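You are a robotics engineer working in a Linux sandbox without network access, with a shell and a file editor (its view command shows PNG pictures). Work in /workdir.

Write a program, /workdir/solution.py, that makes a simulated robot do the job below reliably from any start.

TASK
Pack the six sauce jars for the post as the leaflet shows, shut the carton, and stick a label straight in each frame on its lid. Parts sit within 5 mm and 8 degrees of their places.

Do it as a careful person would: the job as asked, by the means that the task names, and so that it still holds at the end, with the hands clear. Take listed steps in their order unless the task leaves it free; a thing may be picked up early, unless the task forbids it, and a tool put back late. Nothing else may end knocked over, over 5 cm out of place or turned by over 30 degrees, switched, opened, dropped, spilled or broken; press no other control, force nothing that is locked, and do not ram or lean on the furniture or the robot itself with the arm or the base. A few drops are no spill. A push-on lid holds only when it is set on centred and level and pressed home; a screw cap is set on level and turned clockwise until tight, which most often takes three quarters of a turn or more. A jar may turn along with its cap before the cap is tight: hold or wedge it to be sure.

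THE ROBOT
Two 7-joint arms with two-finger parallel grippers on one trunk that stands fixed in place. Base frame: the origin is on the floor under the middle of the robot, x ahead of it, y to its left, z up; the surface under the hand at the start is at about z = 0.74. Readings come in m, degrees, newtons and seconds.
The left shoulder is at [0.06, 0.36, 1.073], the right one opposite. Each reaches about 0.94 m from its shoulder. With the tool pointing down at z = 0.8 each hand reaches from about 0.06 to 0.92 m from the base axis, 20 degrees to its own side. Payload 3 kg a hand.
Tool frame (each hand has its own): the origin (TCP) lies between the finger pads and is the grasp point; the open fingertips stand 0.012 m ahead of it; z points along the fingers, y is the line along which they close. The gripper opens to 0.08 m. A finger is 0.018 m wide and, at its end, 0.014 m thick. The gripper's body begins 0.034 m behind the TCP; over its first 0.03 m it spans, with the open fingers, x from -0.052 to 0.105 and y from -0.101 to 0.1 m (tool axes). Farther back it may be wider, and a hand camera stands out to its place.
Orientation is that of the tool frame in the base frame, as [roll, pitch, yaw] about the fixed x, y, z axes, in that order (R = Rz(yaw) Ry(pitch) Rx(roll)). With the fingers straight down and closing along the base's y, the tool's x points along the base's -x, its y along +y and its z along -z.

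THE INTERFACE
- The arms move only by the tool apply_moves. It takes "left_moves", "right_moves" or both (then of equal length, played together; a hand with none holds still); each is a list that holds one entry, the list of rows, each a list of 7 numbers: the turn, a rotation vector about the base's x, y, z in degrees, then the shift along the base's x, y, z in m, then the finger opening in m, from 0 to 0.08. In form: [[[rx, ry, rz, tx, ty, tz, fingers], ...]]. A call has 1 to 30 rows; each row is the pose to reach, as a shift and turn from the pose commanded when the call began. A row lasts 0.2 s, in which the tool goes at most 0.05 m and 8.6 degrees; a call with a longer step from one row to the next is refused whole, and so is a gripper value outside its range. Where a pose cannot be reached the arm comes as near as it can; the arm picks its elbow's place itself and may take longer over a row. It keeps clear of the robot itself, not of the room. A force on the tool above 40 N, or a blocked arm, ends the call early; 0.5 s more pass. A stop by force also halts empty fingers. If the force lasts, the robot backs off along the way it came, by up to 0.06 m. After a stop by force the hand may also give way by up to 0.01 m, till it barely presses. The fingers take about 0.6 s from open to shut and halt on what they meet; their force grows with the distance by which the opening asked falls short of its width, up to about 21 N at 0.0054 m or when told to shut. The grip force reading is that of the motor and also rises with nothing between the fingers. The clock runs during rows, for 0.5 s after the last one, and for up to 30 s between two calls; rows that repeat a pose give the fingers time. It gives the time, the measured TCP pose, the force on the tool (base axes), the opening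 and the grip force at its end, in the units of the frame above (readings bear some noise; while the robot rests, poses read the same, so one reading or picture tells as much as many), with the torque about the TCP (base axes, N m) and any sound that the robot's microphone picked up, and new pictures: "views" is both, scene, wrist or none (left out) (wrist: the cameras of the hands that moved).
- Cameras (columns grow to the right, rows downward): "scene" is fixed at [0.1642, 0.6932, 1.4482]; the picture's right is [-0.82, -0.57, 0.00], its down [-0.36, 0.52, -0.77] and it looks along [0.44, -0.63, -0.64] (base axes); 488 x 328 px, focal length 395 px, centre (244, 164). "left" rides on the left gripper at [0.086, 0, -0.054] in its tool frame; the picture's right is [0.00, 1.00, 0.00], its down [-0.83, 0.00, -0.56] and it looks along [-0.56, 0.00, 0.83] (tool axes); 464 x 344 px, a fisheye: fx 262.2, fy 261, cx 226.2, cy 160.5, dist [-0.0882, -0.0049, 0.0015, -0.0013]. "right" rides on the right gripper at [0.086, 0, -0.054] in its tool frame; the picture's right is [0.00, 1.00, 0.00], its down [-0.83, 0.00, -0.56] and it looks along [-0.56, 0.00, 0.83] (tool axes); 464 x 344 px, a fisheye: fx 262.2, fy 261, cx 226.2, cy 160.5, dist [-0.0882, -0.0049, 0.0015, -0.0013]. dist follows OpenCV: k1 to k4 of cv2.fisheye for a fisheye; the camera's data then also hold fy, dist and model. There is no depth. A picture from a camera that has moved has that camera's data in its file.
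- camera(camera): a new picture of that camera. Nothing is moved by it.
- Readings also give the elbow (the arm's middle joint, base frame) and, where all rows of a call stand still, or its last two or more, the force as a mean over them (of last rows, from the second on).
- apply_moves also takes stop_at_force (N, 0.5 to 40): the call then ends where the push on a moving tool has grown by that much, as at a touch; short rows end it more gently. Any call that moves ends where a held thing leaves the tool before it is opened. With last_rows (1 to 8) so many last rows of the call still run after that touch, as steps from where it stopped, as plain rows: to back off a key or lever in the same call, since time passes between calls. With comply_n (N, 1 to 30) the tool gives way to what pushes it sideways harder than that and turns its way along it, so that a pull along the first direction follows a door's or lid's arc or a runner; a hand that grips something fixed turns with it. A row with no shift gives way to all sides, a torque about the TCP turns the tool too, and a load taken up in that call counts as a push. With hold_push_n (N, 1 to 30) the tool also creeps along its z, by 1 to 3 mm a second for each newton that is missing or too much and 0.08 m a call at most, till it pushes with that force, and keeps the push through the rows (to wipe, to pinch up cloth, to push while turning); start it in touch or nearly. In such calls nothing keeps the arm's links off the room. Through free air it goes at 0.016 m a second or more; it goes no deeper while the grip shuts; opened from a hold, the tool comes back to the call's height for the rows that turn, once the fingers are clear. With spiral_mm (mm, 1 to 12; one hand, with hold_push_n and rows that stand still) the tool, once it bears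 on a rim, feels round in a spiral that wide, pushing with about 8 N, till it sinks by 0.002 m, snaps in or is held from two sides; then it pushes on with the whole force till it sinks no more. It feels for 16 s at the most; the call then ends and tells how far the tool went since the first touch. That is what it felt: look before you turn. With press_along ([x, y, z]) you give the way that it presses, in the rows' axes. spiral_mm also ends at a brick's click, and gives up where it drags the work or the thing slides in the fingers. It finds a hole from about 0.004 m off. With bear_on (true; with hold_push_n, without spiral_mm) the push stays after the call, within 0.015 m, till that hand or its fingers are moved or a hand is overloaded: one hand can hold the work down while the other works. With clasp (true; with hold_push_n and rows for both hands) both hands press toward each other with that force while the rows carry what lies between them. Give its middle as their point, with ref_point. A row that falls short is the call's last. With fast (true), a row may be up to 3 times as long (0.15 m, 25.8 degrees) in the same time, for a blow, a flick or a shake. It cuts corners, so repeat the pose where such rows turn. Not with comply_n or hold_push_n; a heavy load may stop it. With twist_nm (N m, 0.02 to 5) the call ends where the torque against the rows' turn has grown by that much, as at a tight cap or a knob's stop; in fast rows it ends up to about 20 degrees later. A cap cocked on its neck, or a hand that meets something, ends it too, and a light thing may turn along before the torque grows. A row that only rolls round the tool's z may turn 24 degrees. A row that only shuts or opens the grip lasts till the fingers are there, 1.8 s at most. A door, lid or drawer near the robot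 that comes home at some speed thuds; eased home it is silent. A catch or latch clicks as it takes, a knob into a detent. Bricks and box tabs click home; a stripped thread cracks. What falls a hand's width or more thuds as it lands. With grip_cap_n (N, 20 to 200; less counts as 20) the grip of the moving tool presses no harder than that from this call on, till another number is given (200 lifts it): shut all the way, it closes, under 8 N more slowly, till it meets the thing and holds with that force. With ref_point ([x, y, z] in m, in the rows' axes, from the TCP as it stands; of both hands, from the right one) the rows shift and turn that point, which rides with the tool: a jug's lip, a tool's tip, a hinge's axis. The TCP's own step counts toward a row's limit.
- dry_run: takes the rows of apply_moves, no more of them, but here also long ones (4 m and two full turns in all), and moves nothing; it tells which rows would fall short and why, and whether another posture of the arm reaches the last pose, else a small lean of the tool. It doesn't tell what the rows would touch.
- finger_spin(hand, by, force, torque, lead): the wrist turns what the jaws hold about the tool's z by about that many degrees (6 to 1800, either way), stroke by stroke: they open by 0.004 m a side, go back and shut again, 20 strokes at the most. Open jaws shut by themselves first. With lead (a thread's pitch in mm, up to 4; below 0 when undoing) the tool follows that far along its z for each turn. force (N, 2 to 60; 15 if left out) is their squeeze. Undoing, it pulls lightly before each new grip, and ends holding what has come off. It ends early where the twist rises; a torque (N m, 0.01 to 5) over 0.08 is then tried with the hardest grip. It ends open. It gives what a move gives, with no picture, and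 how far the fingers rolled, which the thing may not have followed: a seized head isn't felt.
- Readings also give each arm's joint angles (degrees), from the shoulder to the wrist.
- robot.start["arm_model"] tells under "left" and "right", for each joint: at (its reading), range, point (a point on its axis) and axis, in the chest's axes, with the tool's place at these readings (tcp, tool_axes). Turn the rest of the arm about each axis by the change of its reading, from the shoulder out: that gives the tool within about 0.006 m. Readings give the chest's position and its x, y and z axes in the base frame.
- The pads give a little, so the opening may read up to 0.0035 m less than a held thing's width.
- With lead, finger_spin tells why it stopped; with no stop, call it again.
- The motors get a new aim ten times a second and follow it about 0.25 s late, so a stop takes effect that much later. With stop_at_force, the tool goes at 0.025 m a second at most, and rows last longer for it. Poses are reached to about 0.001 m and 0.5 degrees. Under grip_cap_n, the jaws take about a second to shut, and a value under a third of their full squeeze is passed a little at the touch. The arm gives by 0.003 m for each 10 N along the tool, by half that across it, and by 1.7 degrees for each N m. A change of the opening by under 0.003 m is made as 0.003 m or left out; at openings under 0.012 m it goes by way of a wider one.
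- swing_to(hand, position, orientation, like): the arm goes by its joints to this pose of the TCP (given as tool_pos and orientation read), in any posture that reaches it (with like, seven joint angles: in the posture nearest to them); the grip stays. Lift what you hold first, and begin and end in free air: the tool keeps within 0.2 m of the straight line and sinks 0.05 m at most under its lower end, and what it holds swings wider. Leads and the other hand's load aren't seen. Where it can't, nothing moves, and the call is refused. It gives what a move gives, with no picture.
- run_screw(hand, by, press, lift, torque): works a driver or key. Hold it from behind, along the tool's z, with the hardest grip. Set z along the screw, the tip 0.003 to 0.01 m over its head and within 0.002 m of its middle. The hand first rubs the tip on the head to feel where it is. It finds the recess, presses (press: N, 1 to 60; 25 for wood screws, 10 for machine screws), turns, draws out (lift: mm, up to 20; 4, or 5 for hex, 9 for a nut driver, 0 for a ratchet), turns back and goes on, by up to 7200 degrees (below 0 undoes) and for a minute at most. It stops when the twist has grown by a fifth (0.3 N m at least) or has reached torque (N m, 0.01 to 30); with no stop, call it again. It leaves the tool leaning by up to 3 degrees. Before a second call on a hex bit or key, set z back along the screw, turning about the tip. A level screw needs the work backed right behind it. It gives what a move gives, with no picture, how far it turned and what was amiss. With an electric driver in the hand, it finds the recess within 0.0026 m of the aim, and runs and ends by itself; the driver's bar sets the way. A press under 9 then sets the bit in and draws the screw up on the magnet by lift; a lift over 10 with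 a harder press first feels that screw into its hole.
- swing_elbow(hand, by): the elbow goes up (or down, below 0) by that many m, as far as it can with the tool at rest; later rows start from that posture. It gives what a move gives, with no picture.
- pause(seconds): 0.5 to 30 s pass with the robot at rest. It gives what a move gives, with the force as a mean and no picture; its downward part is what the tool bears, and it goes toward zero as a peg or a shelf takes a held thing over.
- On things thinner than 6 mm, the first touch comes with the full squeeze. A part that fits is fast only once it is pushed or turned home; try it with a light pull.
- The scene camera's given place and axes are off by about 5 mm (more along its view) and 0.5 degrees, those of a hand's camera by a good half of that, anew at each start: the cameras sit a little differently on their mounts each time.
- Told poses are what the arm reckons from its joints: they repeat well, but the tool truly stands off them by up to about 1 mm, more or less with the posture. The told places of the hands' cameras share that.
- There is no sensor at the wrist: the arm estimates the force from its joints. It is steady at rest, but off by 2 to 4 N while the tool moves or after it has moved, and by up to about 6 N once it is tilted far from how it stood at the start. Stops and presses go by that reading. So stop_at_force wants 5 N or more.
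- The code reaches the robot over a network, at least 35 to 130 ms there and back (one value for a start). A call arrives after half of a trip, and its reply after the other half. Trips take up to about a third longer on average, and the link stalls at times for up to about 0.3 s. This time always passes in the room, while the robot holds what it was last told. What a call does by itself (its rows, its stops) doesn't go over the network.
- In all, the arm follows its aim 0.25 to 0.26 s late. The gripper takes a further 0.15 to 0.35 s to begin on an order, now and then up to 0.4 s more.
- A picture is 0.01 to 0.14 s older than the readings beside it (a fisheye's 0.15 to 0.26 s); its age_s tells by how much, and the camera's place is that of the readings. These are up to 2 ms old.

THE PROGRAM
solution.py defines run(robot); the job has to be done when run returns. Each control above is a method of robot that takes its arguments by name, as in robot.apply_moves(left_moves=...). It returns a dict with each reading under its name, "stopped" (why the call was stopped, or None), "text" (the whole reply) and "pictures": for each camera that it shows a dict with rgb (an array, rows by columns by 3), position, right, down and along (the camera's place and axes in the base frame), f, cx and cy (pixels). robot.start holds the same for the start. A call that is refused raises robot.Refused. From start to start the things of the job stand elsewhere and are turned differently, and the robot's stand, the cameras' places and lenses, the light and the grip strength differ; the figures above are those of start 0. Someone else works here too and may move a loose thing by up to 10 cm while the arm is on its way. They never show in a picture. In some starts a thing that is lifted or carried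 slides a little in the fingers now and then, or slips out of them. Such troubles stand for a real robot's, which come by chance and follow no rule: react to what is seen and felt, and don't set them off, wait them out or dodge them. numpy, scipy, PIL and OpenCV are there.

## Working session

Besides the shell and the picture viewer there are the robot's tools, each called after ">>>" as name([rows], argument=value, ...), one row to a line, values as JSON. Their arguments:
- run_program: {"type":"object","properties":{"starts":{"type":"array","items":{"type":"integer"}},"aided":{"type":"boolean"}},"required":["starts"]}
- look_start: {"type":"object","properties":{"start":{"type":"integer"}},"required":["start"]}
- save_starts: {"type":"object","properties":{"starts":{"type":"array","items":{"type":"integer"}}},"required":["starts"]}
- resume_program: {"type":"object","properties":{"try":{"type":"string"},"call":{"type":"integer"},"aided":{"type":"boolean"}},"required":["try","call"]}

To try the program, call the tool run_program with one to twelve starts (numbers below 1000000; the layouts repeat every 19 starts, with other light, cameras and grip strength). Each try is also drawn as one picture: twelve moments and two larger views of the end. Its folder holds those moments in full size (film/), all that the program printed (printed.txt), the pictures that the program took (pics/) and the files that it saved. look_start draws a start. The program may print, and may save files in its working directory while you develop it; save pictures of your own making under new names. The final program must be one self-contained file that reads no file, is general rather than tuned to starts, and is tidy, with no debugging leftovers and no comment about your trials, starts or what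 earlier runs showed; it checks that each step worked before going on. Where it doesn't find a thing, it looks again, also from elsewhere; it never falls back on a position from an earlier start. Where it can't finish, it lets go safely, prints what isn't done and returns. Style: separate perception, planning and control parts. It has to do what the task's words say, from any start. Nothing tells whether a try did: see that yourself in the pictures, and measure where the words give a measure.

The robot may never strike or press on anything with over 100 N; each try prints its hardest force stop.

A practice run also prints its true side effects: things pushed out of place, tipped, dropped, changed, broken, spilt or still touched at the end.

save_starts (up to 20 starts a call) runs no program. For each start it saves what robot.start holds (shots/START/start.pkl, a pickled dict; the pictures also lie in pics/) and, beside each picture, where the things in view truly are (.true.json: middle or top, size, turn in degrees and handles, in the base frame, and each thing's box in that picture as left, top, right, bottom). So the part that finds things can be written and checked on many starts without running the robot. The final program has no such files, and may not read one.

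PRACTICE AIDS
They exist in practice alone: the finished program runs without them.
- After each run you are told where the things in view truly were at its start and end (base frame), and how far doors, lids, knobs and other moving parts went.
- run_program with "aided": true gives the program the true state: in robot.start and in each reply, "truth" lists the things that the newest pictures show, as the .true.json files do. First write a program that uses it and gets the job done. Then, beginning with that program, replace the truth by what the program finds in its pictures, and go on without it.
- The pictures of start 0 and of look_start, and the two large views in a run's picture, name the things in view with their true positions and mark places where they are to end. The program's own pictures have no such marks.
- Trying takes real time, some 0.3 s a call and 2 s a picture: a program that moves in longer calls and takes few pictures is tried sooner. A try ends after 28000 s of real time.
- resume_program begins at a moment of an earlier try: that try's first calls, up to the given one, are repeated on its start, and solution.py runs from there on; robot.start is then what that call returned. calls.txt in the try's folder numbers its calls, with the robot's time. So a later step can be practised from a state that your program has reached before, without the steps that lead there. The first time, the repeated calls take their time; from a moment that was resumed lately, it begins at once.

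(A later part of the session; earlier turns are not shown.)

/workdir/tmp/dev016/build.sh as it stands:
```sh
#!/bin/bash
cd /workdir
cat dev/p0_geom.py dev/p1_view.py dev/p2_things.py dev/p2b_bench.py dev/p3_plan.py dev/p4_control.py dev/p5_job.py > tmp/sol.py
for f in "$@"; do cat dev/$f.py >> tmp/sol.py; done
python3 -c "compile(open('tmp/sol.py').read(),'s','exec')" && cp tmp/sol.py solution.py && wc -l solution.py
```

```bash
cd /workdir && sed -n 250,510p dev/p5_job.py; cat dev/t18.py dev/tail.py dev/ed.py
```

```text
    def carry(self, seat, watched):
        """Bring the held part high over its seat; returns its turn there."""
        arm = self.hands.use(self.hands.loaded.side)
        turned = self.best_turn(seat.pose)
        tops = [apply(thing.pose, thing.shape.tops)[:, 2].max() for thing in self.bench.packed]
        over = raised(seat.pose @ turned, max([*tops, BENCH + 0.064]) + 0.016 - seat.pose[2, 3])
        self.hands.travel(arm, over @ inverse(arm.grip))
        if watched:
            self.hands.post_watcher()
        return turned

    def aim(self, seat, watched):
        """Bring the held part right over the mouth of its seat, by pictures that show both; returns its turn."""
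        turned, arm = self.carry(seat, watched), self.hands.busy
        part, way = arm.load, HANDLING[arm.load.shape]
        for attempt in range(8):
            views = self.hands.locate_parcel()
            if not self.bench.fit_held(part, seat.base, views, arm.pose, arm.pinch):
                raise Setback(f"the {part.shape.name} cannot be seen over its place")
            arm.grip = inverse(arm.pose) @ part.pose
            over = raised(seat.pose @ turned, way.mouth + 0.006)
            aside, high, lean = misfit(part.shape, part.pose, over)
            if aside < way.play * (1 + attempt / 4) and high < 4 * MM and lean < 2:
                return turned
            tool = over @ inverse(arm.grip)
            if aside > 15 * MM:
                turned = self.carry(seat, watched)
            elif not arm.move(raised(tool, max(high, 0) / 2), tool, pace=SLOW, guard=7):
                break
        raise Setback(f"the {part.shape.name} cannot be lined up with its place")

    def insert(self, seat, watched):
        """Lower the held part till it is home, let go and rise."""
        turned, arm = self.aim(seat, watched), self.hands.busy
        part, way = arm.load, HANDLING[arm.load.shape]
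        path = [seat.pose @ step @ turned @ inverse(arm.grip) for step in way_in(part.shape)]
        arm.move(*path, pace=CREEP, guard=way.push)
        if 2.5 * MM < arm.pose[2, 3] - path[-1][2, 3] < way.snug:
            arm.move(path[-1], pace=CREEP, guard=2 * way.push)
        short = arm.pose[2, 3] - path[-1][2, 3]
        if short > 5 * MM:
            arm.move(raised(arm.pose, way.mouth + 0.012 - short), pace=SLOW)
            raise Setback(f"the {part.shape.name} does not go in")
        arm.let_go(way.release)
        arm.move(raised(arm.aim, 0.06), pace=RISE)

    def sits(self, part, seat):
        """Whether a part that left the fingers sits in its seat; in doubt, it is looked at from the sides too."""
        if flat_distance(part.pose, seat.pose) > 0.03:
            return False
        turned = turn(Z, 180 * (part.pose[:3, 0] @ seat.pose[:3, 0] < 0))
        views = self.hands.views()
        for swing in (None, -50, 50):
            if swing is not None:
                views += self.hands.view_of(seat.pose[:3, 3] + 0.04 * Z, 0.22, swing)
            part.pose = seat.pose @ turned
            seen = self.bench.fit_seated(part, seat.base, views)
            aside, high, lean = misfit(part.shape, part.pose, seat.pose @ turned)
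            if seen and aside < 4 * MM and high < 4 * MM and lean < 6:
                part.pose = upright(*part.place[:2], seat.pose[2, 3], yaw_of(part.pose))
                return True
        return False

    def pack_one(self, shape, seats):
        """Put a part in the first of the free seats; returns the seat in which it is then seen."""
        hands, self.failed = self.hands, []
        for attempt in range(TRIES):
            if attempt > 1 and self.chosen:
                self.failed.append(self.chosen)
            with hands.recovering():
                if hands.loaded and attempt % 3 == 2:
                    hands.put_back()
                if not hands.loaded:
                    part = self.next_part(shape, seats[0].pose)
                    self.fetch(part, seats[0].pose)
                self.insert(seats[0], HANDLING[shape].watched or attempt > 0)
            with hands.recovering():
                if not hands.loaded:
                    seat = min(seats, key=lambda seat: flat_distance(seat.pose, part.pose))
                    if self.sits(part, seat):
                        self.bench.mark_packed(part)
                        return seat
                    hands.locate(part)
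        raise Unfinished(f"the {shape.name} could not be put in its place")

    def pack(self, shape, seats):
        while seats:
            filled = self.pack_one(shape, seats)
            seats = [seat for seat in seats if seat is not filled]


# ---------------------------------------------------------------------------
# Control 4: sticking labels
# ---------------------------------------------------------------------------

PINCHED_LABEL = 0.0002, 0.002       # the range of the opening's reading while a label is held


class Labeller:
    def __init__(self, hands):
        self.hands, self.bench = hands, hands.bench

    def approach(self, label, frame):
        """Bring a hand over the label's tab; returns the moves that it is to make."""
        others = [thing for thing in self.bench.things if thing.shape not in (FEEDER, ADDRESS, FRAGILE)]
        for _ in range(TRIES):
            moves = plan_label(label, frame.pose, others)
            if moves is None:
                raise Unfinished(f"no hand can reach the {label.shape.name}")
            arm, before = self.hands.use(moves.side), label.pose
            self.hands.travel(arm, label.pose @ moves.under_tab(0, moves.JAW, 14, 50), moves.JAW * MM)
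            if self.hands.locate(label) and flat_distance(before, label.pose) < 6 * MM:
                return moves
        raise Setback(f"the {label.shape.name} does not stay in one place")

    def pinch_tab(self, label, moves):
        """Bend the tab up with the lower finger and shut the fingers on it; returns whether they hold it."""
        arm, bend = self.hands.busy, moves.slope - 10

        def under(*how):
            return label.pose @ moves.under_tab(*how)

        way_under = [under(0, moves.JAW, back, up) for back, up in ((14, 45), (14, 0), (2, 0))]
        if not arm.move(*way_under, pace=SLOW, guard=7):
            return False
        arm.move(*(under(angle, moves.JAW) for angle in np.arange(10, bend + 1, 5)), pace=(0.003, 2))
        for gap in np.linspace(moves.JAW, 0, 8)[1:]:
            arm.set_fingers(gap * MM, under(moves.slope - 10 * gap / moves.JAW, gap))
        arm.set_fingers(0.0)
        return arm.take(label, moves.grip, PINCHED_LABEL)

    def peel(self, label, frame):
        """Take a label off the feeder; returns the moves for laying it."""
        moves = self.approach(label, frame)
        arm, start = self.hands.busy, label.pose
        if not self.pinch_tab(label, moves):
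            arm.set_fingers(max(arm.asked, 0.014))
            arm.move(shift(*(-0.025 * start[:3, 1])) @ arm.aim, pace=SLOW)
            raise Setback(f"the fingers did not get hold of the {label.shape.name}")
        arm.move(*(start @ moves.peeled(angle) for angle in np.arange(10, moves.slope + 1, 5)),
                 start @ moves.peeled(moves.slope, 30), pace=PEEL)
        return moves.for_laying()

    def aim(self, frame, moves):
        """Bring the held label over its frame; returns the change of the tool's poses that makes up for any slide."""
        arm = self.hands.use(self.hands.loaded.side)
        label, before = arm.load, frame.pose
        self.hands.travel(arm, frame.pose @ moves.hanging())
        self.hands.post_watcher()
        views = self.hands.locate_parcel()
        if flat_distance(before, frame.pose) > 15 * MM:
            raise Setback("the parcel has been moved")
        self.bench.fit_held(label, frame.base, views, arm.pose, arm.pinch, (0, -4, -8, 4, 8))
        arm.grip = inverse(arm.pose) @ label.pose
        return arm.pinch @ inverse(arm.grip)

    def lay(self, frame, moves):
        """Set the label's far end down and roll the rest onto the lid, up to the tab."""
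        slide, arm = self.aim(frame, moves), self.hands.busy
        arm.move(frame.pose @ moves.peeled(moves.slope, 16) @ slide, pace=CARRY)
        arm.move(*(frame.pose @ moves.peeled(angle) @ slide for angle in np.arange(moves.slope, 14, -7)), pace=PEEL)
        arm.move(frame.pose @ moves.laid(slide) @ slide, pace=(0.001, 1), guard=7)

    def let_go(self, frame, moves):
        """The tab sticks to the lower finger. The upper one holds the label down while that one pulls free."""
        arm = self.hands.busy
        label, pressed = arm.load, inverse(frame.pose) @ arm.pose
        rocked = frame.pose @ moves.rocked(pressed, arm.grip)
        arm.unload()
        arm.move(arm.aim)
        for gap in (8, moves.PARTED):
            arm.set_fingers(gap * MM, frame.pose @ moves.parted(pressed, gap))
        arm.move(rocked, raised(rocked, -6 * MM), pace=CREEP, guard=7)
        arm.move(raised(arm.aim, -1.5 * MM), pace=CREEP)
        for _ in range(5):
            arm.set_fingers(arm.asked + 4 * MM, arm.aim @ moves.opened_by(4))
        arm.move(raised(arm.pose, 0.09), pace=RISE)
        arm.set_fingers(0.0)
        if arm.take(label, arm.pinch, PINCHED_LABEL):
            raise Setback(f"the {label.shape.name} stuck to the fingers")

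    def press_on(self, label, frame, moves):
        """Press each third of a laid label down with the fingertips; returns whether it is then seen in its frame."""
        hands, arm = self.hands, self.hands.arms[moves.side]
        if arm is not hands.busy:
            hands.travel(hands.use(moves.side), frame.pose @ moves.dab(0, 90), 0.0)
        hands.locate_parcel()
        for third in (1, 0, -1):
            arm.move(*(frame.pose @ moves.dab(third, height) for height in (40, 6)), pace=CARRY, opening=0.0)
            arm.move(frame.pose @ moves.dab(third, -6), pace=CREEP, guard=10)
            arm.move(frame.pose @ moves.dab(third, 40), pace=RISE)
        arm.move(frame.pose @ moves.dab(0, 60), pace=CARRY)
        views = hands.locate_parcel()
        label.pose = frame.pose
        seen = self.bench.confirm(label, views)
        error = inverse(frame.pose) @ label.pose
        return seen and np.linalg.norm(error[:2, 3]) < 5 * MM and abs(yaw_of(error)) < 8

    def stick(self, shape, frame):
        """Returns whether the label is seen straight in its frame."""
        hands, label = self.hands, self.bench.one(shape)
        for _ in range(TRIES):
            with hands.recovering():
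                if not hands.loaded:
                    moves = self.peel(label, frame)
                self.lay(frame, moves)
                self.let_go(frame, moves)
            if not hands.loaded and flat_distance(label.pose, frame.pose) < 0.04:
                break
        else:
            raise Unfinished(f"the {shape.name} could not be brought to its frame")
        straight = False
        for _ in range(2):
            with hands.recovering():
                straight = straight or self.press_on(label, frame, moves)
        self.bench.mark_packed(label)
        return straight


# ---------------------------------------------------------------------------
# The job
# ---------------------------------------------------------------------------

def leaflet_steps(hands, flaws):
    """Does the job; yields the name of each step before it begins."""
    bench, packer, labeller = hands.bench, Packer(hands), Labeller(hands)
    yield "finding the things"
    hands.take_stock()
    for side in reversed(SIDES):
        hands.calibrate(side)
    for step, shape, offsets in (("the foam pad", PAD, [PAD_SEAT]), ("the long divider", LONG, [LONG_SEAT]),
                                 ("the short dividers", SHORT, SHORT_SEATS), ("the net sleeves", SLEEVE, CELL_SEATS)):
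        yield step
        packer.pack(shape, [Seat(bench.parcel, offset) for offset in offsets])
    yield "the jars"
    packer.pack(JAR, [Seat(thing, np.eye(4)) for thing in bench.packed if thing.shape is SLEEVE])
    yield "the lid"
    packer.pack(LID, [Seat(bench.parcel, LID_SEAT)])
    for shape, offset in LABEL_FRAMES:
        yield f"the {shape.name}"
        if not labeller.stick(shape, Seat(bench.parcel, offset)):
            flaws.append(f"the {shape.name} is not seen straight in its frame")


def run(robot):
    hands, step, flaws = Hands(robot, Bench()), None, []
    try:
        for step in leaflet_steps(hands, flaws):
            print(f"Step: {step}.")
    except (Setback, Unfinished) as trouble:
        flaws.append(f"{step} and what follows, as {trouble}")
    hands.withdraw()
    print(f"Not done: {'; '.join(flaws)}." if flaws else "The parcel is packed, shut and labelled.")
exec(open('dev/see.py').read().split("if __name__")[0])
L=load('040_start111')
for idx in ([56],[57],[58],[59],[57,58,59],[60,61,62,63,64,65]):
    vs=[view_at(L,i) for i in idx]; B=Bench(); B.things=things_at(L,idx[0]); B.parcel=B.one(CARTON)
    th=min(B.loose(SLEEVE),key=lambda t:np.linalg.norm(t.place-(0.5877,0.1595,0.754))); th.level=0.74
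    r=0.22 if len(idx)<6 else 1
    sv=Survey(vs,np.maximum(th.place[:2]-r,BENCH_AREA[0]),np.minimum(th.place[:2]+r,BENCH_AREA[1]))
    print(idx)
    for s,p in [c for c in sv.candidates(SLEEVE.fallen,0.74,30) if not B.taken(c[1][:3,3],th)][:3]: print('   cand %.2f'%s,desc(p))
    for m in B._best_matches(sv,SLEEVE,SLEEVE.fallen,0.74,1,th): print('   best',desc(m.pose),apply(m.pose,[0,0,0.024]),m.support,m.marks_seen)


# ---- development logging ----
import pickle, time, sys
import builtins
_TR=open('trace.txt','w')
def print(*a,**k):
    builtins.print(*a,file=_TR,flush=True)
    if not str(a[0]).startswith(('  ','Step')): builtins.print(*a)
_LOG=[]; _T={'t':0.0,'truth':{}}
def _desc(T):
    e=Rotation.from_matrix(T[:3,:3]).as_euler('xyz',degrees=True)
    return '[%.1f %.1f %.1f | %.1f %.1f %.1f]'%(*(T[:3,3]*1000),*e)
def _caller(n=2):
    f=sys._getframe(n); out=[]
    while f and len(out)<3:
        if not f.f_code.co_name.startswith(('_','<')): out.append(f.f_code.co_name)
        f=f.f_back
    return '<'.join(out)
_play0=Arm._play
def _play(self,poses,openings,**kw):
    rb=self.robot; box={}
    class R:
        Refused=rb.Refused
        def apply_moves(s,**k):
            box['r']=rb.apply_moves(**k); _T['n']=_T.get('n',0)+1; return box['r']
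    self.robot=R()
    try: _play0(self,poses,openings,**kw)
    finally:
        self.robot=rb
        if 'r' in box:
            r=box['r']; s=self.side; _T['t']=r['t']
            extra=[l[:170] for l in r['text'].split('\n') if l and not l.startswith(('left_','right_','t:','chest','stops so far','truth','left joints allow','right joints allow'))]
            print(f"  #{_T['n']} t{r['t']} {s[0]} {_caller()} n{len(poses)} {_desc(self.pose)} e{np.round((self.pose[:3,3]-poses[-1][:3,3])*1000,1).tolist()} F{r[s+'_wrist_force']} op{self.opening} gf{self.squeeze} el{np.round(r[s+'_elbow'],2).tolist()} {extra or ''}")
Arm._play=_play
_look0=Arm.look
def _look(self):
    r=self.robot.camera(camera=self.side); _T['n']=_T.get('n',0)+1
    v=View(r['pictures'][self.side],self.pose,self.opening,self.mount); v.index=len(_LOG)
    P=_T.get('packer')
    _LOG.append((_caller(),self.side,r['pictures'][self.side],self.pose,self.opening,self.mount.pose.copy(),[(t.shape.name,t.pose.copy(),None if t.look is t.shape else np.abs(t.look.points[:,1]).max()/np.abs(t.shape.points[:,1]).max()) for t in P.bench.things],r.get('truth')))
    if r.get('truth'): _T['truth']=r['truth']
    print(f"  #{_T['n']} PIC {v.index} {self.side[0]} {_caller()}")
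    return v
Arm.look=_look
def _true(thing):
    name={'carton':'jar carton','lid':'carton lid'}.get(thing.shape.name,thing.shape.name)
    c=[t for t in _T['truth'] or [] if t['name']==name and 'centre' in t and len(thing.shape.tops)]
    if not c: return ''
    mid=apply(thing.pose,[0,0,{'lid':0.051}.get(thing.shape.name,thing.shape.tops[:,2].max()/2)])
    t=min(c,key=lambda t:np.linalg.norm(np.array(t['centre'])-mid))
    return ' TRUE-est %s yaw %.1f'%(np.round((np.array(t['centre'])-mid)*1000,1).tolist(),wrap(t.get('yaw',0)-yaw_of(thing.pose),180) if thing.shape.period else 0)
def _wrap(name):
    f=getattr(Bench,name)
    def g(self,thing,*a,**k):
        before=thing.pose.copy(); r=f(self,thing,*a,**k)
        if _caller().startswith('review') and r and flat_distance(before,thing.pose)<0.005: return r
        for t in [thing]+([a[0]] if name=='fit_pair' else []):
            print(f"    {name} {t.shape.name} -> {r} sup {t.support:.2f}/{t.marks_seen} {_desc(t.pose)}"+(f" moved {_desc(inverse(before)@t.pose)}" if t is thing else '')+_true(t))
        return r
    setattr(Bench,name,g)
for _n in ('confirm','search','fit_pair'): _wrap(_n)
_misfit0=misfit
def misfit(shape,pose,wanted):
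    r=_misfit0(shape,pose,wanted); print(f"    misfit {shape.name} {_caller()} aside {r[0]*1000:.1f} high {r[1]*1000:.1f} lean {r[2]:.1f} {_desc(inverse(wanted)@pose)}"); return r
_init0=Hands.__init__
def _init(self,*a): _init0(self,*a); _T['packer']=self
Hands.__init__=_init
_cal0=Hands.calibrate
def _cal(self,side):
    if side=='right':
        for t in self.bench.things: print('    stock',t.shape.name,f'{t.support:.2f}',_desc(t.pose))
    _cal0(self,side); print('    mount',side,_desc(self.arms[side].mount.pose),self.bench.one(PAD).support)
Hands.calibrate=_cal
def _state(P):
    th=P.bench.things
    return dict(things=[(t.shape.name,t.pose,t.level) for t in th],packed={th.index(t):o for t,o in P.bench.packed.items()},spots=P.bench.spots,
                arms={s:(a.mount.pose,a.aim,a.asked) for s,a in P.arms.items()},busy=P.busy.side)
_STATES={}
def _mark(cls,name):
    f=getattr(cls,name)
    def g(self,*a,**k):
        _STATES[_T.get('n',0)]=(name,a[0].name,_state(self.hands)); print(f"  STATE after call {_T.get('n',0)}: {name} {a[0].name}")
        return f(self,*a,**k)
    setattr(cls,name,g)
_mark(Packer,'pack_one'); _mark(Labeller,'stick')
_held0=Bench.fit_held
def _held(self,thing,base,views,tool,pinch,*a):
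    r=_held0(self,thing,base,views,tool,pinch,*a); print(f"    slide {thing.shape.name} {_desc(inverse(tool)@thing.pose@inverse(pinch))}"); return r
Bench.fit_held=_held
_run0=run
def run(robot):
    np.set_printoptions(legacy='1.25',suppress=True)
    try: _run0(robot)
    except Exception:
        import traceback; print(traceback.format_exc()[-900:])
    finally: pickle.dump(_LOG,open('log.pkl','wb')); pickle.dump(_STATES,open('states.pkl','wb')); print('cpu',time.process_time())
def sub(f,a,b,n=1):
    s=open(f).read(); assert s.count(a)>=1,(f,a)
    if n==1: assert s.count(a)==1,(f,a,s.count(a))
    open(f,'w').write(s.replace(a,b))
G='dev/p0_geom.py'; V='dev/p1_view.py'; T='dev/p2_things.py'; B='dev/p2b_bench.py'; P='dev/p3_plan.py'; C='dev/p4_control.py'; J='dev/p5_job.py'

def between(f,a,b,new):
    s=open(f).read(); assert s.count(a)==1,(f,a,s.count(a)); i=s.index(a); j=s.index(b,i) if b else len(s); open(f,'w').write(s[:i]+new+s[j:])
```

```bash
cd /workdir && ls; ls -d */ | head -60; cat dev/see.py; cat dev/mkresume.py; cat dev/tr.sh; cat dev/xw2.py
```

```text
dev
pics
runs
shots
solution.py
start0
tmp
dev/
pics/
runs/
shots/
start0/
tmp/
# see.py RUN scale idx...  draws the believed things (as of the next picture when idx ends with +) on logged pictures
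exec(open('dev/sv.py').read())
SH={s.name:s for s in (CARTON,PAD,RACK,SLEEVE,JAR,LID,FEEDER,LEAFLET,LONG,SHORT,FRAGILE,ADDRESS)}
def load(run): return pickle.load(open(glob.glob(f'/workdir/runs/{run}/log.pkl')[0],'rb'))
def view_at(L,i):
    n,side,p,T,o,m,ths,tr=L[i]; M=Correction(MOUNT_SPREAD); M.pose=m; return View(p,T,o,M)
def things_at(L,i):
    out=[]
    for n,p,*f in L[i][6]:
        out.append(Thing(SH[n],p.copy()))
        if f and f[0]: out[-1].look=SH[n].squeezed(f[0]*(SH[n].soft_width or 1)*MM)
    return out
if __name__=='__main__' and sys.argv[0].endswith('see.py'):
    L=load(sys.argv[1]); sc=float(sys.argv[2]); ims=[]
    for a in sys.argv[3:]:
        i=int(a.rstrip('+-')); v=view_at(L,i); ths=[] if a.endswith('-') else things_at(L,min(i+a.count('+'),len(L)-1))
        im=draw(v,[t for t in ths if len(t.shape.points) and t.shape not in (RACK,FEEDER)],ths,scale=2,crop=False)
        im=cv2.resize(im,None,fx=sc/2,fy=sc/2,interpolation=cv2.INTER_AREA)
        cv2.putText(im,f'{i} {L[i][0]} {L[i][1][0]}',(5,16),0,0.5,(0,255,255),1); ims.append(im)
    sheet(ims,'tmp/a.png',1900)
# mkresume.py RUN STATECALL -> dev/xstate.py : restores the believed state in a resumed try
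import sys,pickle,base64,numpy as np
S=pickle.load(open(f'/workdir/runs/{sys.argv[1]}/states.pkl','rb')); st=S[int(sys.argv[2])][2]
def plain(o):
    if isinstance(o,np.ndarray): return o.tolist()
    if isinstance(o,dict): return {k:plain(v) for k,v in o.items()}
    if isinstance(o,(list,tuple)): return [plain(v) for v in o]
    return float(o) if isinstance(o,np.floating) else o
open('/workdir/dev/xstate.py','w').write('\n_ST='+repr(plain(st))+'''
def restore(hands):
    SH={s.name:s for s in (CARTON,PAD,RACK,SLEEVE,JAR,LID,FEEDER,LEAFLET,LONG,SHORT,FRAGILE,ADDRESS)}; b=hands.bench
    b.things=[Thing(SH[n],np.array(p)) for n,p,l in _ST['things']]
    for t,(n,p,l) in zip(b.things,_ST['things']): t.level=l
    b.packed={b.things[i]:np.array(o) for i,o in _ST['packed'].items()}; b.spots=[np.array(s) for s in _ST['spots']]
    b.parcel=next((t for t in b.things if t.shape is CARTON),None) or b.one(LID)
    for s,(m,aim,asked) in _ST['arms'].items(): hands.arms[s].mount.pose=np.array(m)
    if hands.busy.side!=_ST['busy']: hands.busy,hands.idle=hands.idle,hands.busy
''')
#!/bin/bash
# tr.sh RUN FROM TO : trace lines from call FROM to call TO, shortened
awk -v a=$2 -v b=$3 '{ if (match($0,/^  #[0-9]+/)) n=substr($0,4,RLENGTH-3)+0; if (n>=a && n<=b) print }' /workdir/runs/$1/trace.txt | sed -E 's/ el\[[^]]*\]//; s/, /,/g; s/^ +//; s/<pack(<steps)?//; s/move<//; s/move_fingers<//; s/-0\.0([] ,])/0\1/g; s/([[ ,])0\.0([] ,])/\10\2/g; s/-?1(79\.[7-9]|80\.0) /180 /; s/ -> None//; s/foam pad/pad/; s/ divider//; s/net sleeve/sleeve/; s/sauce jar/jar/' | grep -v "^#[0-9]* PIC.* watch" | cut -c1-${4:-190}

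HANDLING[SLEEVE].squeeze=0.0; HANDLING[SLEEVE].width=(0.015,0.05)
def leaflet_steps(hands, flaws):
    bench, packer = hands.bench, Packer(hands)
    yield "restore"
    restore(hands)
    for a in hands.arms.values(): a.aim=a.pose
    yield "the net sleeves"
    packer.pack(SLEEVE, [Seat(bench.parcel, offset) for offset in CELL_SEATS])
```

```bash
cd /workdir && dev/build.sh && cat dev/sv.py && python3 dev/see.py 040_start111 2 56 57 58 59 && python3 dev/t18.py; dev/tr.sh 040_start111 136 200 | head -90
```

```text
1956 solution.py
exec(open("/workdir/dev/env.py").read())
np.set_printoptions(legacy='1.25',suppress=True,precision=3)
def survey(s):
    f=sorted(glob.glob(f'/workdir/runs/0[01][019]_start{s}/log.pkl'))[-1]
    M={'left':Correction(MOUNT_SPREAD),'right':Correction(MOUNT_SPREAD)}
    return [View(p,T,o,M[side]) for n,side,p,T,o in pickle.load(open(f,'rb'))]
def truth(s):
    out={}
    for f in glob.glob(f'/workdir/shots/{s}/pics/*.true.json'):
        j=json.load(open(f))
        if isinstance(j,dict): j=j.get('things')
        for t in j or []:
            m=t['centre']
            L=out.setdefault(t['name'],[])
            if not any(np.linalg.norm(np.array(m)-a[0])<0.01 for a in L): L.append((np.array(m),t['yaw']))
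    return out
[56]
   cand 0.66 [496.7 14.5 740.0 | 0.00 0.00 0.00]
   cand 0.64 [493.7 -6.5 740.0 | 0.00 0.00 115.00]
   cand 0.44 [652.7 209.5 740.0 | 0.00 0.00 95.00]
   best [504.1 -24.8 766.5 | -111.17 90.00 0.00] [ 0.495 -0.002  0.767] 0.5 36
[57]
   cand 0.72 [496.7 -0.5 740.0 | 0.00 0.00 120.00]
   cand 0.21 [610.7 -45.5 740.0 | 0.00 0.00 60.00]
   cand 0.16 [376.7 68.5 740.0 | 0.00 0.00 55.00]
   best [505.8 -26.9 766.5 | -119.50 90.00 0.00] [ 0.494 -0.006  0.766] 0.6896551724137931 29
[58]
   cand 1.10 [493.7 2.5 740.0 | 0.00 0.00 15.00]
   cand 0.67 [370.7 11.5 740.0 | 0.00 0.00 115.00]
   cand 0.59 [376.7 -45.5 740.0 | 0.00 0.00 130.00]
   best [470.6 -2.6 766.5 | -23.31 90.00 0.00] [0.493 0.007 0.767] 0.4909090909090909 55
[59]
   cand 1.09 [499.7 -6.5 740.0 | 0.00 0.00 105.00]
   cand 0.47 [661.7 209.5 740.0 | 0.00 0.00 75.00]
   cand 0.18 [652.7 -33.5 740.0 | 0.00 0.00 95.00]
   best [503.7 -28.3 766.5 | -109.97 90.00 0.00] [ 0.496 -0.006  0.767] 0.4666666666666667 30
[57, 58, 59]
   cand 1.03 [496.7 -3.5 740.0 | 0.00 0.00 15.00]
   cand 0.52 [376.7 5.5 740.0 | 0.00 0.00 80.00]
   cand 0.20 [610.7 -45.5 740.0 | 0.00 0.00 60.00]
   best [472.1 -10.1 766.5 | -17.96 90.00 0.00] [ 0.495 -0.003  0.767] 0.6323529411764706 136
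[60, 61, 62, 63, 64, 65]
   cand 1.02 [494.0 -2.0 740.0 | 0.00 0.00 15.00]
   cand 0.76 [413.0 -224.0 740.0 | 0.00 0.00 170.00]
   cand 0.74 [371.0 -188.0 740.0 | 0.00 0.00 105.00]
   best [471.9 -10.0 766.5 | -18.42 90.00 0.00] [ 0.495 -0.002  0.767] 0.5469613259668509 181
#136 PIC 50 l views<sits_one
fit_pair sleeve -> True sup 0.89/62 [650.9 152.9 755.4 | -0.3 0.2 -93.7] moved [0.3 0.3 1.4 | -0.3 0.2 0]
fit_pair carton -> True sup 0.94/122 [615.1 92.1 740.0 | 0 0 -93.6]
misfit sleeve sits_one<g aside 0.4 high 1.4 lean 0.4 [0 0.4 1.4 | -0.3 0.2 -0.1]
STATE after call 136: pack_one sleeve
#137 t288.4 l travel<use n19 [419.4 499.7 1039.6 | 180 0.1 179.8] e[-0.6,-0.3,-0.4] F[-1.5,1.1,1.7] op0.0799 gf0.0 
#138 t289.8 r travel<approach n3 [420.3 -460.3 1040.2 | 180 -0.1 179.9] e[0.3,-0.3,0.2] F[-2.0,-1.3,0.5] op0.0799 gf0.1 
#139 t293.6 r travel<approach n16 [465.7 -153.1 865.1 | 180 -0.2 -150.1] e[0,-0.3,0.1] F[-0.9,-0.1,0] op0.068 gf0.0 
#140 PIC 51 r locate<approach<pick
confirm sleeve -> True sup 0.85/67 [466.3 -150.0 740.0 | 0 0.0 0] moved [0.6 2.8 0 | 0 0 0.0]
confirm sleeve -> False sup 0.00/0 [369.9 -237.7 740.0 | 0 0.0 0] moved [0 0.0 0 | 0 0.0 0]
#141 t297.8 r approach<pick n6 [466.6 -150.2 816.9 | 180 0.2 -150.1] e[0.3,-0.2,-0.1] F[-1.4,-0.9,-0.3] op0.068 gf0.0 
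#142 PIC 52 r pick<fetch_one
confirm sleeve -> True sup 0.79/67 [466.5 -150.2 740.0 | 0 0.0 30.0] moved [0.1 -0.2 0 | 0 0.0 0]
confirm sleeve -> True sup 0.81/134 [466.5 -150.1 740.0 | 0 0.0 30.0] moved [0 0 0.0 | 0 0.0 0]
#143 t300.8 r pick<fetch n10 [466.7 -150.4 785.3 | 180 0.2 -150.1] e[0.2,-0.3,0.3] F[-0.2,-0.2,-0.6] op0.068 gf0.1 
#144 t302.1 r set_fingers<pick<fetch n2 [466.6 -150.4 785.7 | 180 0.2 -150.1] e[0.1,-0.2,0.6] F[-0.3,-0.3,0.4] op0.0468 gf5.6 ['stopped in row 2 (right hand): the held thing left the tool; t
#145 t303.1 r set_fingers<pick<fetch n2 [466.6 -150.5 785.8 | 180 0.2 -150.1] e[0.1,-0.3,0.7] F[-0.3,-0.4,1.7] op0.0463 gf4.5 
#146 t305.2 r pick<fetch n7 [466.2 -149.9 805.1 | 180 0.2 -150.1] e[-0.4,0.4,-0.2] F[-0.7,0.8,0.3] op0.0465 gf4.9 
#147 t310.4 r travel<carry n22 [587.4 156.8 864.8 | 180 -0.1 176.4] e[-0.3,-0.1,-0.2] F[-0.7,-0.8,-0.1] op0.049 gf0.0 
Setback: the sleeve slipped out of the fingers.
#148 t311.9 r set_fingers<back_off<recovering n2 [587.3 156.7 864.9 | 180 -0.1 176.4] e[-0.3,-0.2,0] F[-0.6,-0.7,0] op0.063 gf0.2 
#149 t313.3 r back_off<recovering n4 [587.1 156.8 875.0 | 180 -0.1 176.5] e[-0.2,0.1,0.1] F[-0.3,-1.9,0.2] op0.063 gf0.0 
#150 t314.8 l back_off<recovering n4 [419.7 499.9 1049.0 | 180 0.1 179.9] e[0.3,0.2,-0.6] F[-0.7,2.0,1.1] op0.0799 gf0.1 
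#151 PIC 53 r views<sits_one
fit_pair sleeve -> False sup 0.40/62 [587.7 156.9 754.0 | 0 0 86.4] moved [0 0.0 0 | 0 0.0 0]
fit_pair carton -> False sup 0.94/135 [615.3 94.6 740.0 | 0 0 -93.9]
misfit sleeve sits_one<g aside 2.7 high 0 lean 0 [-2.7 0.3 0 | 0 0.0 0.3]
#152 t317.2 r travel<view_of n6 [551.0 163.1 921.1 | 180 -0.1 174.6] e[0.5,-0.1,-0.6] F[-1.8,-1.7,-0.4] op0.0799 gf0.0 
#153 PIC 54 r view_of<sits_one
fit_pair sleeve -> False sup 0.42/122 [588.2 159.6 754.0 | 0 0 86.1] moved [0 0.0 0 | 0 0.0 0]
fit_pair carton -> False sup 0.95/279 [614.8 94.5 740.0 | 0 0 -94.0]
misfit sleeve sits_one<g aside 0.5 high 0 lean 0 [0.2 -0.5 0 | 0 0.0 0]
#154 t321.8 r travel<view_of n17 [591.0 122.0 921.4 | 180 -0.1 -85.5] e[0.3,0.2,-0.3] F[-0.9,-0.6,-1.0] op0.0799 gf0.1 
#155 PIC 55 r view_of<sits_one
fit_pair sleeve -> False sup 0.35/188 [587.7 159.5 754.0 | 0 0 86.0] moved [0 0.0 0 | 0 0.0 0]
fit_pair carton -> False sup 0.95/364 [614.9 94.4 740.0 | 0 0 -94.0]
misfit sleeve sits_one<g aside 0.1 high 0 lean 0 [0 0.1 0 | 0 0.0 0]
#156 PIC 56 r locate_one<g
confirm sleeve -> False sup 0.25/61 [587.7 159.5 754.0 | 0 0 86.0] moved [0 0.0 0 | 0 0.0 0]
search sleeve -> False sup 0.25/61 [587.7 159.5 754.0 | 0 0 86.0] moved [0 0.0 0 | 0 0.0 0]
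#157 t326.1 r travel<view_of n11 [528.9 101.2 948.2 | 180 0.2 -135.6] e[0.3,-0.2,0.4] F[-1.5,-1.6,0.4] op0.0799 gf0.0 
#158 PIC 57 r view_of<locate_one
confirm sleeve -> False sup 0.33/57 [587.7 159.5 754.0 | 0 0 86.0] moved [0 0.0 0 | 0 0.0 0]
search sleeve -> False sup 0.33/57 [587.7 159.5 754.0 | 0 0 86.0] moved [0 0.0 0 | 0 0.0 0]
#159 t330.1 r travel<view_of n12 [507.8 181.7 948.0 | 180 0 164.6] e[0,0.1,0.2] F[-0.6,-0.5,0.6] op0.0799 gf0.1 
#160 PIC 58 r view_of<locate_one
confirm sleeve -> False sup 0.42/60 [587.7 159.5 754.0 | 0 0 86.0] moved [0 0.0 0 | 0 0.0 0]
search sleeve -> False sup 0.42/60 [587.7 159.5 754.0 | 0 0 86.0] moved [0 0.0 0 | 0 0.0 0]
#161 t335.2 r travel<view_of n17 [608.8 78.7 947.8 | 180 0 -75.5] e[0.3,-0.6,0] F[-0.6,0.2,0.2] op0.0799 gf0.1 
#162 PIC 59 r view_of<locate_one
confirm sleeve -> False sup 0.31/58 [587.7 159.5 754.0 | 0 0 86.0] moved [0 0.0 0 | 0 0.0 0]
search sleeve -> False sup 0.31/58 [587.7 159.5 754.0 | 0 0 86.0] moved [0 0.0 0 | 0 0.0 0]
search sleeve -> False sup 0.31/58 [587.7 159.5 754.0 | 0 0 86.0] moved [0 0.0 0 | 0 0.0 0]
#163 t343.1 r travel<use n21 [419.6 -459.9 1040.0 | 180 -0.1 179.9] e[-0.4,0.1,0] F[-1.2,-0.6,1.2] op0.0799 gf0.1 
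#164 t344.4 l travel<sweep n3 [419.9 500.0 1040.4 | 180 0.1 179.8] e[-0.1,0,0.4] F[-1.0,0.8,2.2] op0.0799 gf0.1 
#165 t347.2 l travel<sweep n11 [429.8 249.5 1044.8 | 180 -10.0 179.9] e[-0.2,-0.5,-0.2] F[0.6,1.2,0.5] op0.0799 gf0.1 
#166 PIC 60 l sweep<locate_one
#167 t349.6 l travel<sweep n8 [579.6 99.8 1045.0 | 180 -4.9 -179.9] e[-0.4,-0.2,0] F[-0.6,1.5,0.8] op0.0799 gf0.0 
#168 PIC 61 l sweep<locate_one
#169 t352.3 l travel<sweep n9 [719.8 340.8 1045.2 | 180 -0.1 180.0] e[-0.2,0.8,0.2] F[-0.6,1.5,1.2] op0.0799 gf0.0 
#170 PIC 62 l sweep<locate_one
#171 t355.8 l travel<use n13 [419.6 500.3 1039.7 | 180 0 180.0] e[-0.4,0.3,-0.3] F[0,1.0,1.9] op0.0799 gf0.1 
#172 t357.0 r travel<sweep n3 [419.7 -459.9 1040.1 | 180 -0.1 180.0] e[-0.3,0.1,0.1] F[-1.9,0,-0.1] op0.0799 gf0.1 
#173 t360.0 r travel<sweep n12 [409.9 -179.4 1045.4 | 180 -9.8 179.9] e[-0.1,0.6,0.4] F[-1.6,-2.1,0.8] op0.0799 gf0.0 
#174 PIC 63 r sweep<locate_one
#175 t363.3 r travel<sweep n12 [719.7 -200.1 1044.6 | 180 -0.1 -179.9] e[-0.3,-0.1,-0.4] F[-1.7,0.2,2.1] op0.0799 gf0.0 
#176 PIC 64 r sweep<locate_one
#177 t366.1 r travel<sweep n9 [560.0 -300.1 1044.9 | 180 -5.0 179.9] e[0,-0.1,-0.1] F[-0.1,-1.1,0.3] op0.0799 gf0.1 
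#178 PIC 65 r sweep<locate_one
search sleeve -> False sup 0.31/58 [587.7 159.5 754.0 | 0 0 86.0] moved [0 0.0 0 | 0 0.0 0]
#179 t371.3 r travel<use n10 [420.3 -460.4 1040.2 | 180 -0.1 -179.9] e[0.3,-0.4,0.2] F[-0.6,-1.6,0.3] op0.0799 gf0.2 
Not done: the sleeves and what follows,as the net sleeve cannot be found.
cpu 51.447536023<sys>:0: UserWarning: Gimbal lock detected. Setting third angle to zero since it is not possible to uniquely determine all angles.
```

View /workdir/tmp/a.png

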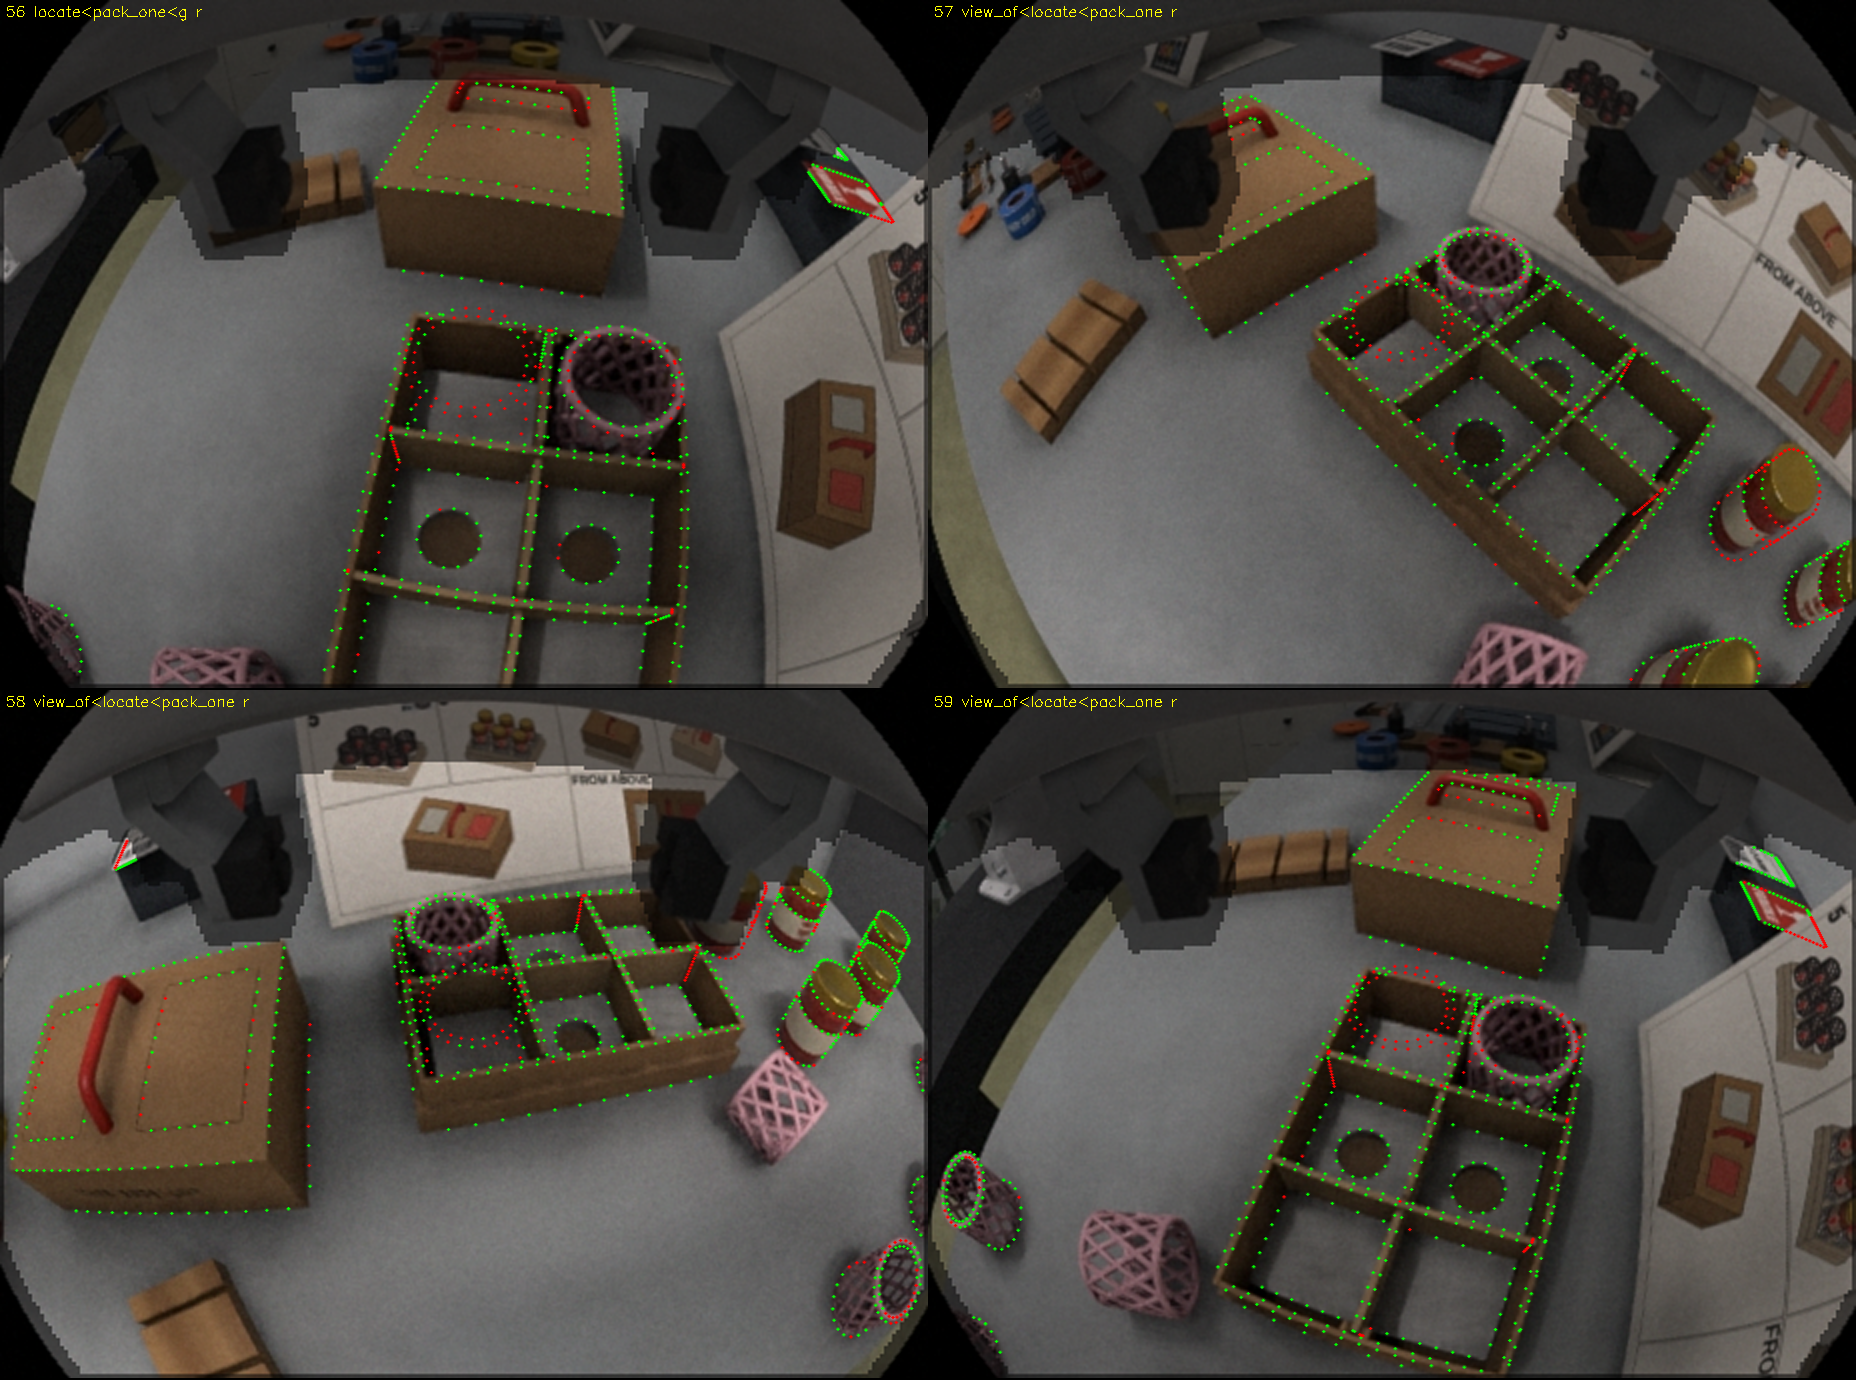

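```bash
cd /workdir && grep -H "slipped" runs/*/trace.txt | sed -E 's#runs/##; s#/trace.txt##' | awk -F: '{print $1, $3}' | sort | uniq -c | awk '{$1=$1};1' | cut -c1-90 | column -c 200 | head -70; ls runs | wc -l
```

```text
110bash: column: command not found
```

```bash
cd /workdir && cat dev/env.py; grep -n "def draw" -A22 dev/tools.py
```

```text
import os
for _n in ('p0_geom','p1_view','p2_things','p2b_bench','p3_plan','p4_control','p5_job','tools'):
    _f=f'/workdir/dev/{_n}.py'
    if os.path.exists(_f): exec(compile(open(_f).read(),_f,'exec'))
4:def draw(view, things, others=(), scale=3, crop=True, pad=25):
5-    im=np.clip(view.rgb*110,0,255).astype(np.uint8)[...,::-1].copy()
6-    im[~view.open]//=2
7-    im=cv2.resize(im,None,fx=scale,fy=scale,interpolation=cv2.INTER_CUBIC)
8-    allp=[]
9-    for t in things:
10-        P,px,n,tints=t.outline(view,[*things,*others])
11-        if not len(P): continue
12-        off,w=find_edges(view,px,n,tints,1.5); allp.append(px)
13-        for p,o,ww in zip(px,off,w):
14-            col=(0,255,0) if (ww>0.2 and abs(o)<1) else (0,0,255)
15-            cv2.circle(im,tuple(np.rint(((p+0.5)*scale-0.5)*16).astype(int)),16,col,-1,cv2.LINE_AA,4)
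16-    if crop and allp:
17-        a=np.vstack(allp); lo=np.maximum(a.min(0)-pad,0).astype(int)*scale; hi=(a.max(0)+pad).astype(int)*scale
18-        im=im[lo[1]:hi[1],lo[0]:hi[0]]
19-    return im[::-1,::-1].copy()
20-def sheet(ims,out,width=1500):
21-    rows=[];cur=[];w=0
22-    for im in ims:
23-        if cur and w+im.shape[1]>width: rows.append(cur);cur=[];w=0
24-        cur.append(im);w+=im.shape[1]
25-    rows.append(cur)
26-    W=max(sum(i.shape[1] for i in r) for r in rows)
```

```bash
cd /workdir && grep -H "slipped" runs/*/trace.txt | sed -E 's#runs/##; s#/trace.txt##; s/Setback: the //; s/ slipped.*//' | sort | uniq -c | awk '{$1=$1};1' | paste -sd';' | fold -w 200
```

```text
2 015_start1:Trying again: the net sleeve;1 016_start2:Trying again: the net sleeve;1 018_start13:sauce jar;1 018_start2:foam pad;1 021_start23:net sleeve;1 021_start25:sauce jar;2 032_start47:net sle
eve;1 032_start48:net sleeve;1 037_start43:foam pad;1 037_start43:net sleeve;1 037_start52:foam pad;1 037_start55:net sleeve;6 040_start103:net sleeve;1 040_start104:net sleeve;1 040_start108:net slee
ve;1 040_start108:sauce jar;1 040_start111:net sleeve;2 040_start113:foam pad;7 040_start118:net sleeve
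```

```bash
cd /workdir && for r in 018_start13 021_start25 040_start108; do echo == $r; grep -n -B3 -A1 "jar slipped" runs/$r/trace.txt | sed -E 's/ el\[[^]]*\]//' | cut -c1-260; done; for r in 040_start104 040_start108 037_start55 037_start43 032_start48; do echo == $r; grep -n -B2 "sleeve slipped" runs/$r/trace.txt | sed -E 's/ el\[[^]]*\]//' | cut -c1-260; done
```

```text
== 018_start13
527-  #269 t604.4 r move_fingers<set_fingers<pick n2 [548.8 -195.1 802.7 | 179.9 0.1 165.0] e[-0.0, -0.3, -0.2] F[-1.2, -1.6, 1.2] op0.0427 gf44.1 
528-  #270 t606.3 r move<pick<fetch n7 [548.6 -194.8 823.1 | 179.9 0.0 165.1] e[-0.2, 0.1, 0.3] F[-1.0, -0.7, -2.4] op0.0427 gf44.7 
529-  #271 t607.6 r move<travel<carry n18 [548.5 -194.6 885.4 | 179.8 0.1 165.1] e[-110.6, -243.2, -17.6] F[-0.1, -0.1, 0.0] op0.0297 gf0.1 ['stopped in row 4 (right hand): the held thing left the tool; the commanded pose is now the measured one']
530:Setback: the sauce jar slipped out of the fingers.
531-  #272 t608.9 r move_fingers<set_fingers<back_off n2 [548.6 -194.9 885.8 | 179.8 0.1 165.1] e[0.1, -0.3, 0.4] F[0.1, -0.6, -0.2] op0.0437 gf0.0 
== 021_start25
472-  #233 t514.2 r move_fingers<set_fingers<pick n2 [673.2 -269.3 803.4 | -179.9 0.0 -135.1] e[0.3, -0.0, 0.3] F[-0.1, -0.9, 1.2] op0.0426 gf40.8 
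473-  #234 t516.2 r move<pick<fetch n7 [672.8 -268.9 822.8 | -179.9 0.0 -135.0] e[-0.2, 0.4, -0.4] F[-1.0, -0.6, -0.6] op0.0426 gf41.1 
474-  #235 t518.3 r move<travel<carry n20 [670.1 -254.8 902.9 | 180.0 -0.3 -136.0] e[65.3, -294.4, -0.1] F[0.2, -1.0, 1.4] op0.0298 gf0.1 ['stopped in row 6 (right hand): the held thing left the tool; the commanded pose is now the measured one']
475:Setback: the sauce jar slipped out of the fingers.
476-  #236 t519.7 r move_fingers<set_fingers<back_off n2 [670.1 -255.1 902.8 | 180.0 -0.3 -136.0] e[0.0, -0.3, -0.1] F[0.4, -1.1, 1.3] op0.0439 gf0.1 
== 040_start108
517-  #274 t599.6 r set_fingers<pick<fetch n2 [661.3 -98.8 803.2 | 179.8 0.2 -105.0] e[0.2, 0.0, 0.2] F[0.0, -0.6, -0.2] op0.0429 gf39.3 
518-  #275 t601.6 r move<pick<fetch n7 [661.3 -99.0 822.7 | 179.9 0.2 -105.0] e[0.1, -0.2, -0.4] F[0.8, -1.9, -2.1] op0.0429 gf39.5 
519-  #276 t603.0 r move<travel<carry n15 [661.2 -99.1 883.3 | 179.9 0.2 -105.0] e[-1.4, -207.4, 0.3] F[-1.2, -0.5, -0.8] op0.03 gf0.0 ['stopped in row 4 (right hand): the held thing left the tool; the commanded pose is now the measured one']
520:Setback: the sauce jar slipped out of the fingers.
521-  #277 t604.4 r set_fingers<back_off<recovering n2 [661.3 -99.2 883.3 | 179.9 0.2 -105.0] e[0.1, -0.1, 0.0] F[-1.2, -0.5, -0.6] op0.0441 gf0.1 
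== 040_start104
259-  #139 t293.7 l set_fingers<pick<fetch n2 [361.4 14.1 785.5 | 180.0 0.1 135.0] e[0.2, -0.1, 0.5] F[-1.2, 2.1, 5.4] op0.0461 gf3.2 
260-  #140 t296.2 l move<pick<fetch n7 [361.3 13.8 805.0 | 180.0 0.2 135.0] e[0.0, -0.3, -0.2] F[-2.3, -0.9, 1.0] op0.0479 gf0.1 
261:Setback: the net sleeve slipped out of the fingers.
== 040_start108
314-  #168 t348.1 r move<pick<fetch n7 [454.2 -196.9 805.1 | -179.9 -0.2 -135.1] e[0.3, 0.1, -0.3] F[-1.1, -1.0, -1.2] op0.0483 gf1.1 
315-  #169 t353.0 r move<travel<carry n21 [658.0 47.8 864.7 | 179.9 0.1 -93.8] e[-0.2, -0.2, -0.3] F[-0.9, -1.1, -0.5] op0.0483 gf0.1 
316:Setback: the net sleeve slipped out of the fingers.
== 037_start55
300-  #160 t363.4 r set_fingers<pick<fetch n2 [348.1 -163.8 784.8 | -180.0 -0.2 -120.1] e[-0.3, -0.4, -0.1] F[-2.1, 0.1, 2.1] op0.0488 gf2.6 
301-  #161 t364.8 r move<pick<fetch n7 [348.2 -163.7 802.7 | -180.0 -0.1 -120.1] e[-0.1, -0.2, -2.2] F[-0.5, 0.6, 1.2] op0.0475 gf0.0 ['stopped in row 5 (right hand): the held thing left the tool; the commanded pose is now the measured one']
302:Setback: the net sleeve slipped out of the fingers.
== 037_start43
422-  #235 t498.9 r set_fingers<pick<fetch n2 [672.4 -233.6 785.0 | 179.9 0.1 -135.3] e[-0.0, -0.3, 0.1] F[0.2, 0.1, 1.3] op0.047 gf4.6 
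423-  #236 t500.9 r move<pick<fetch n7 [672.1 -232.9 804.8 | 180.0 0.2 -135.3] e[-0.3, 0.5, -0.2] F[0.2, 1.5, 0.4] op0.0478 gf0.0 
424:Setback: the net sleeve slipped out of the fingers.
== 032_start48
327-  #168 t370.8 r set_fingers<pick<fetch n2 [349.9 -185.4 785.4 | 179.9 0.2 -119.9] e[-0.2, -0.0, 0.5] F[-1.0, 0.5, 1.0] op0.0479 gf3.5 
328-  #169 t373.3 r move<pick<fetch n7 [349.9 -186.0 804.3 | 179.9 0.2 -119.8] e[-0.1, -0.6, -0.7] F[0.8, 0.4, -0.6] op0.0482 gf0.1 
329:Setback: the net sleeve slipped out of the fingers.
```

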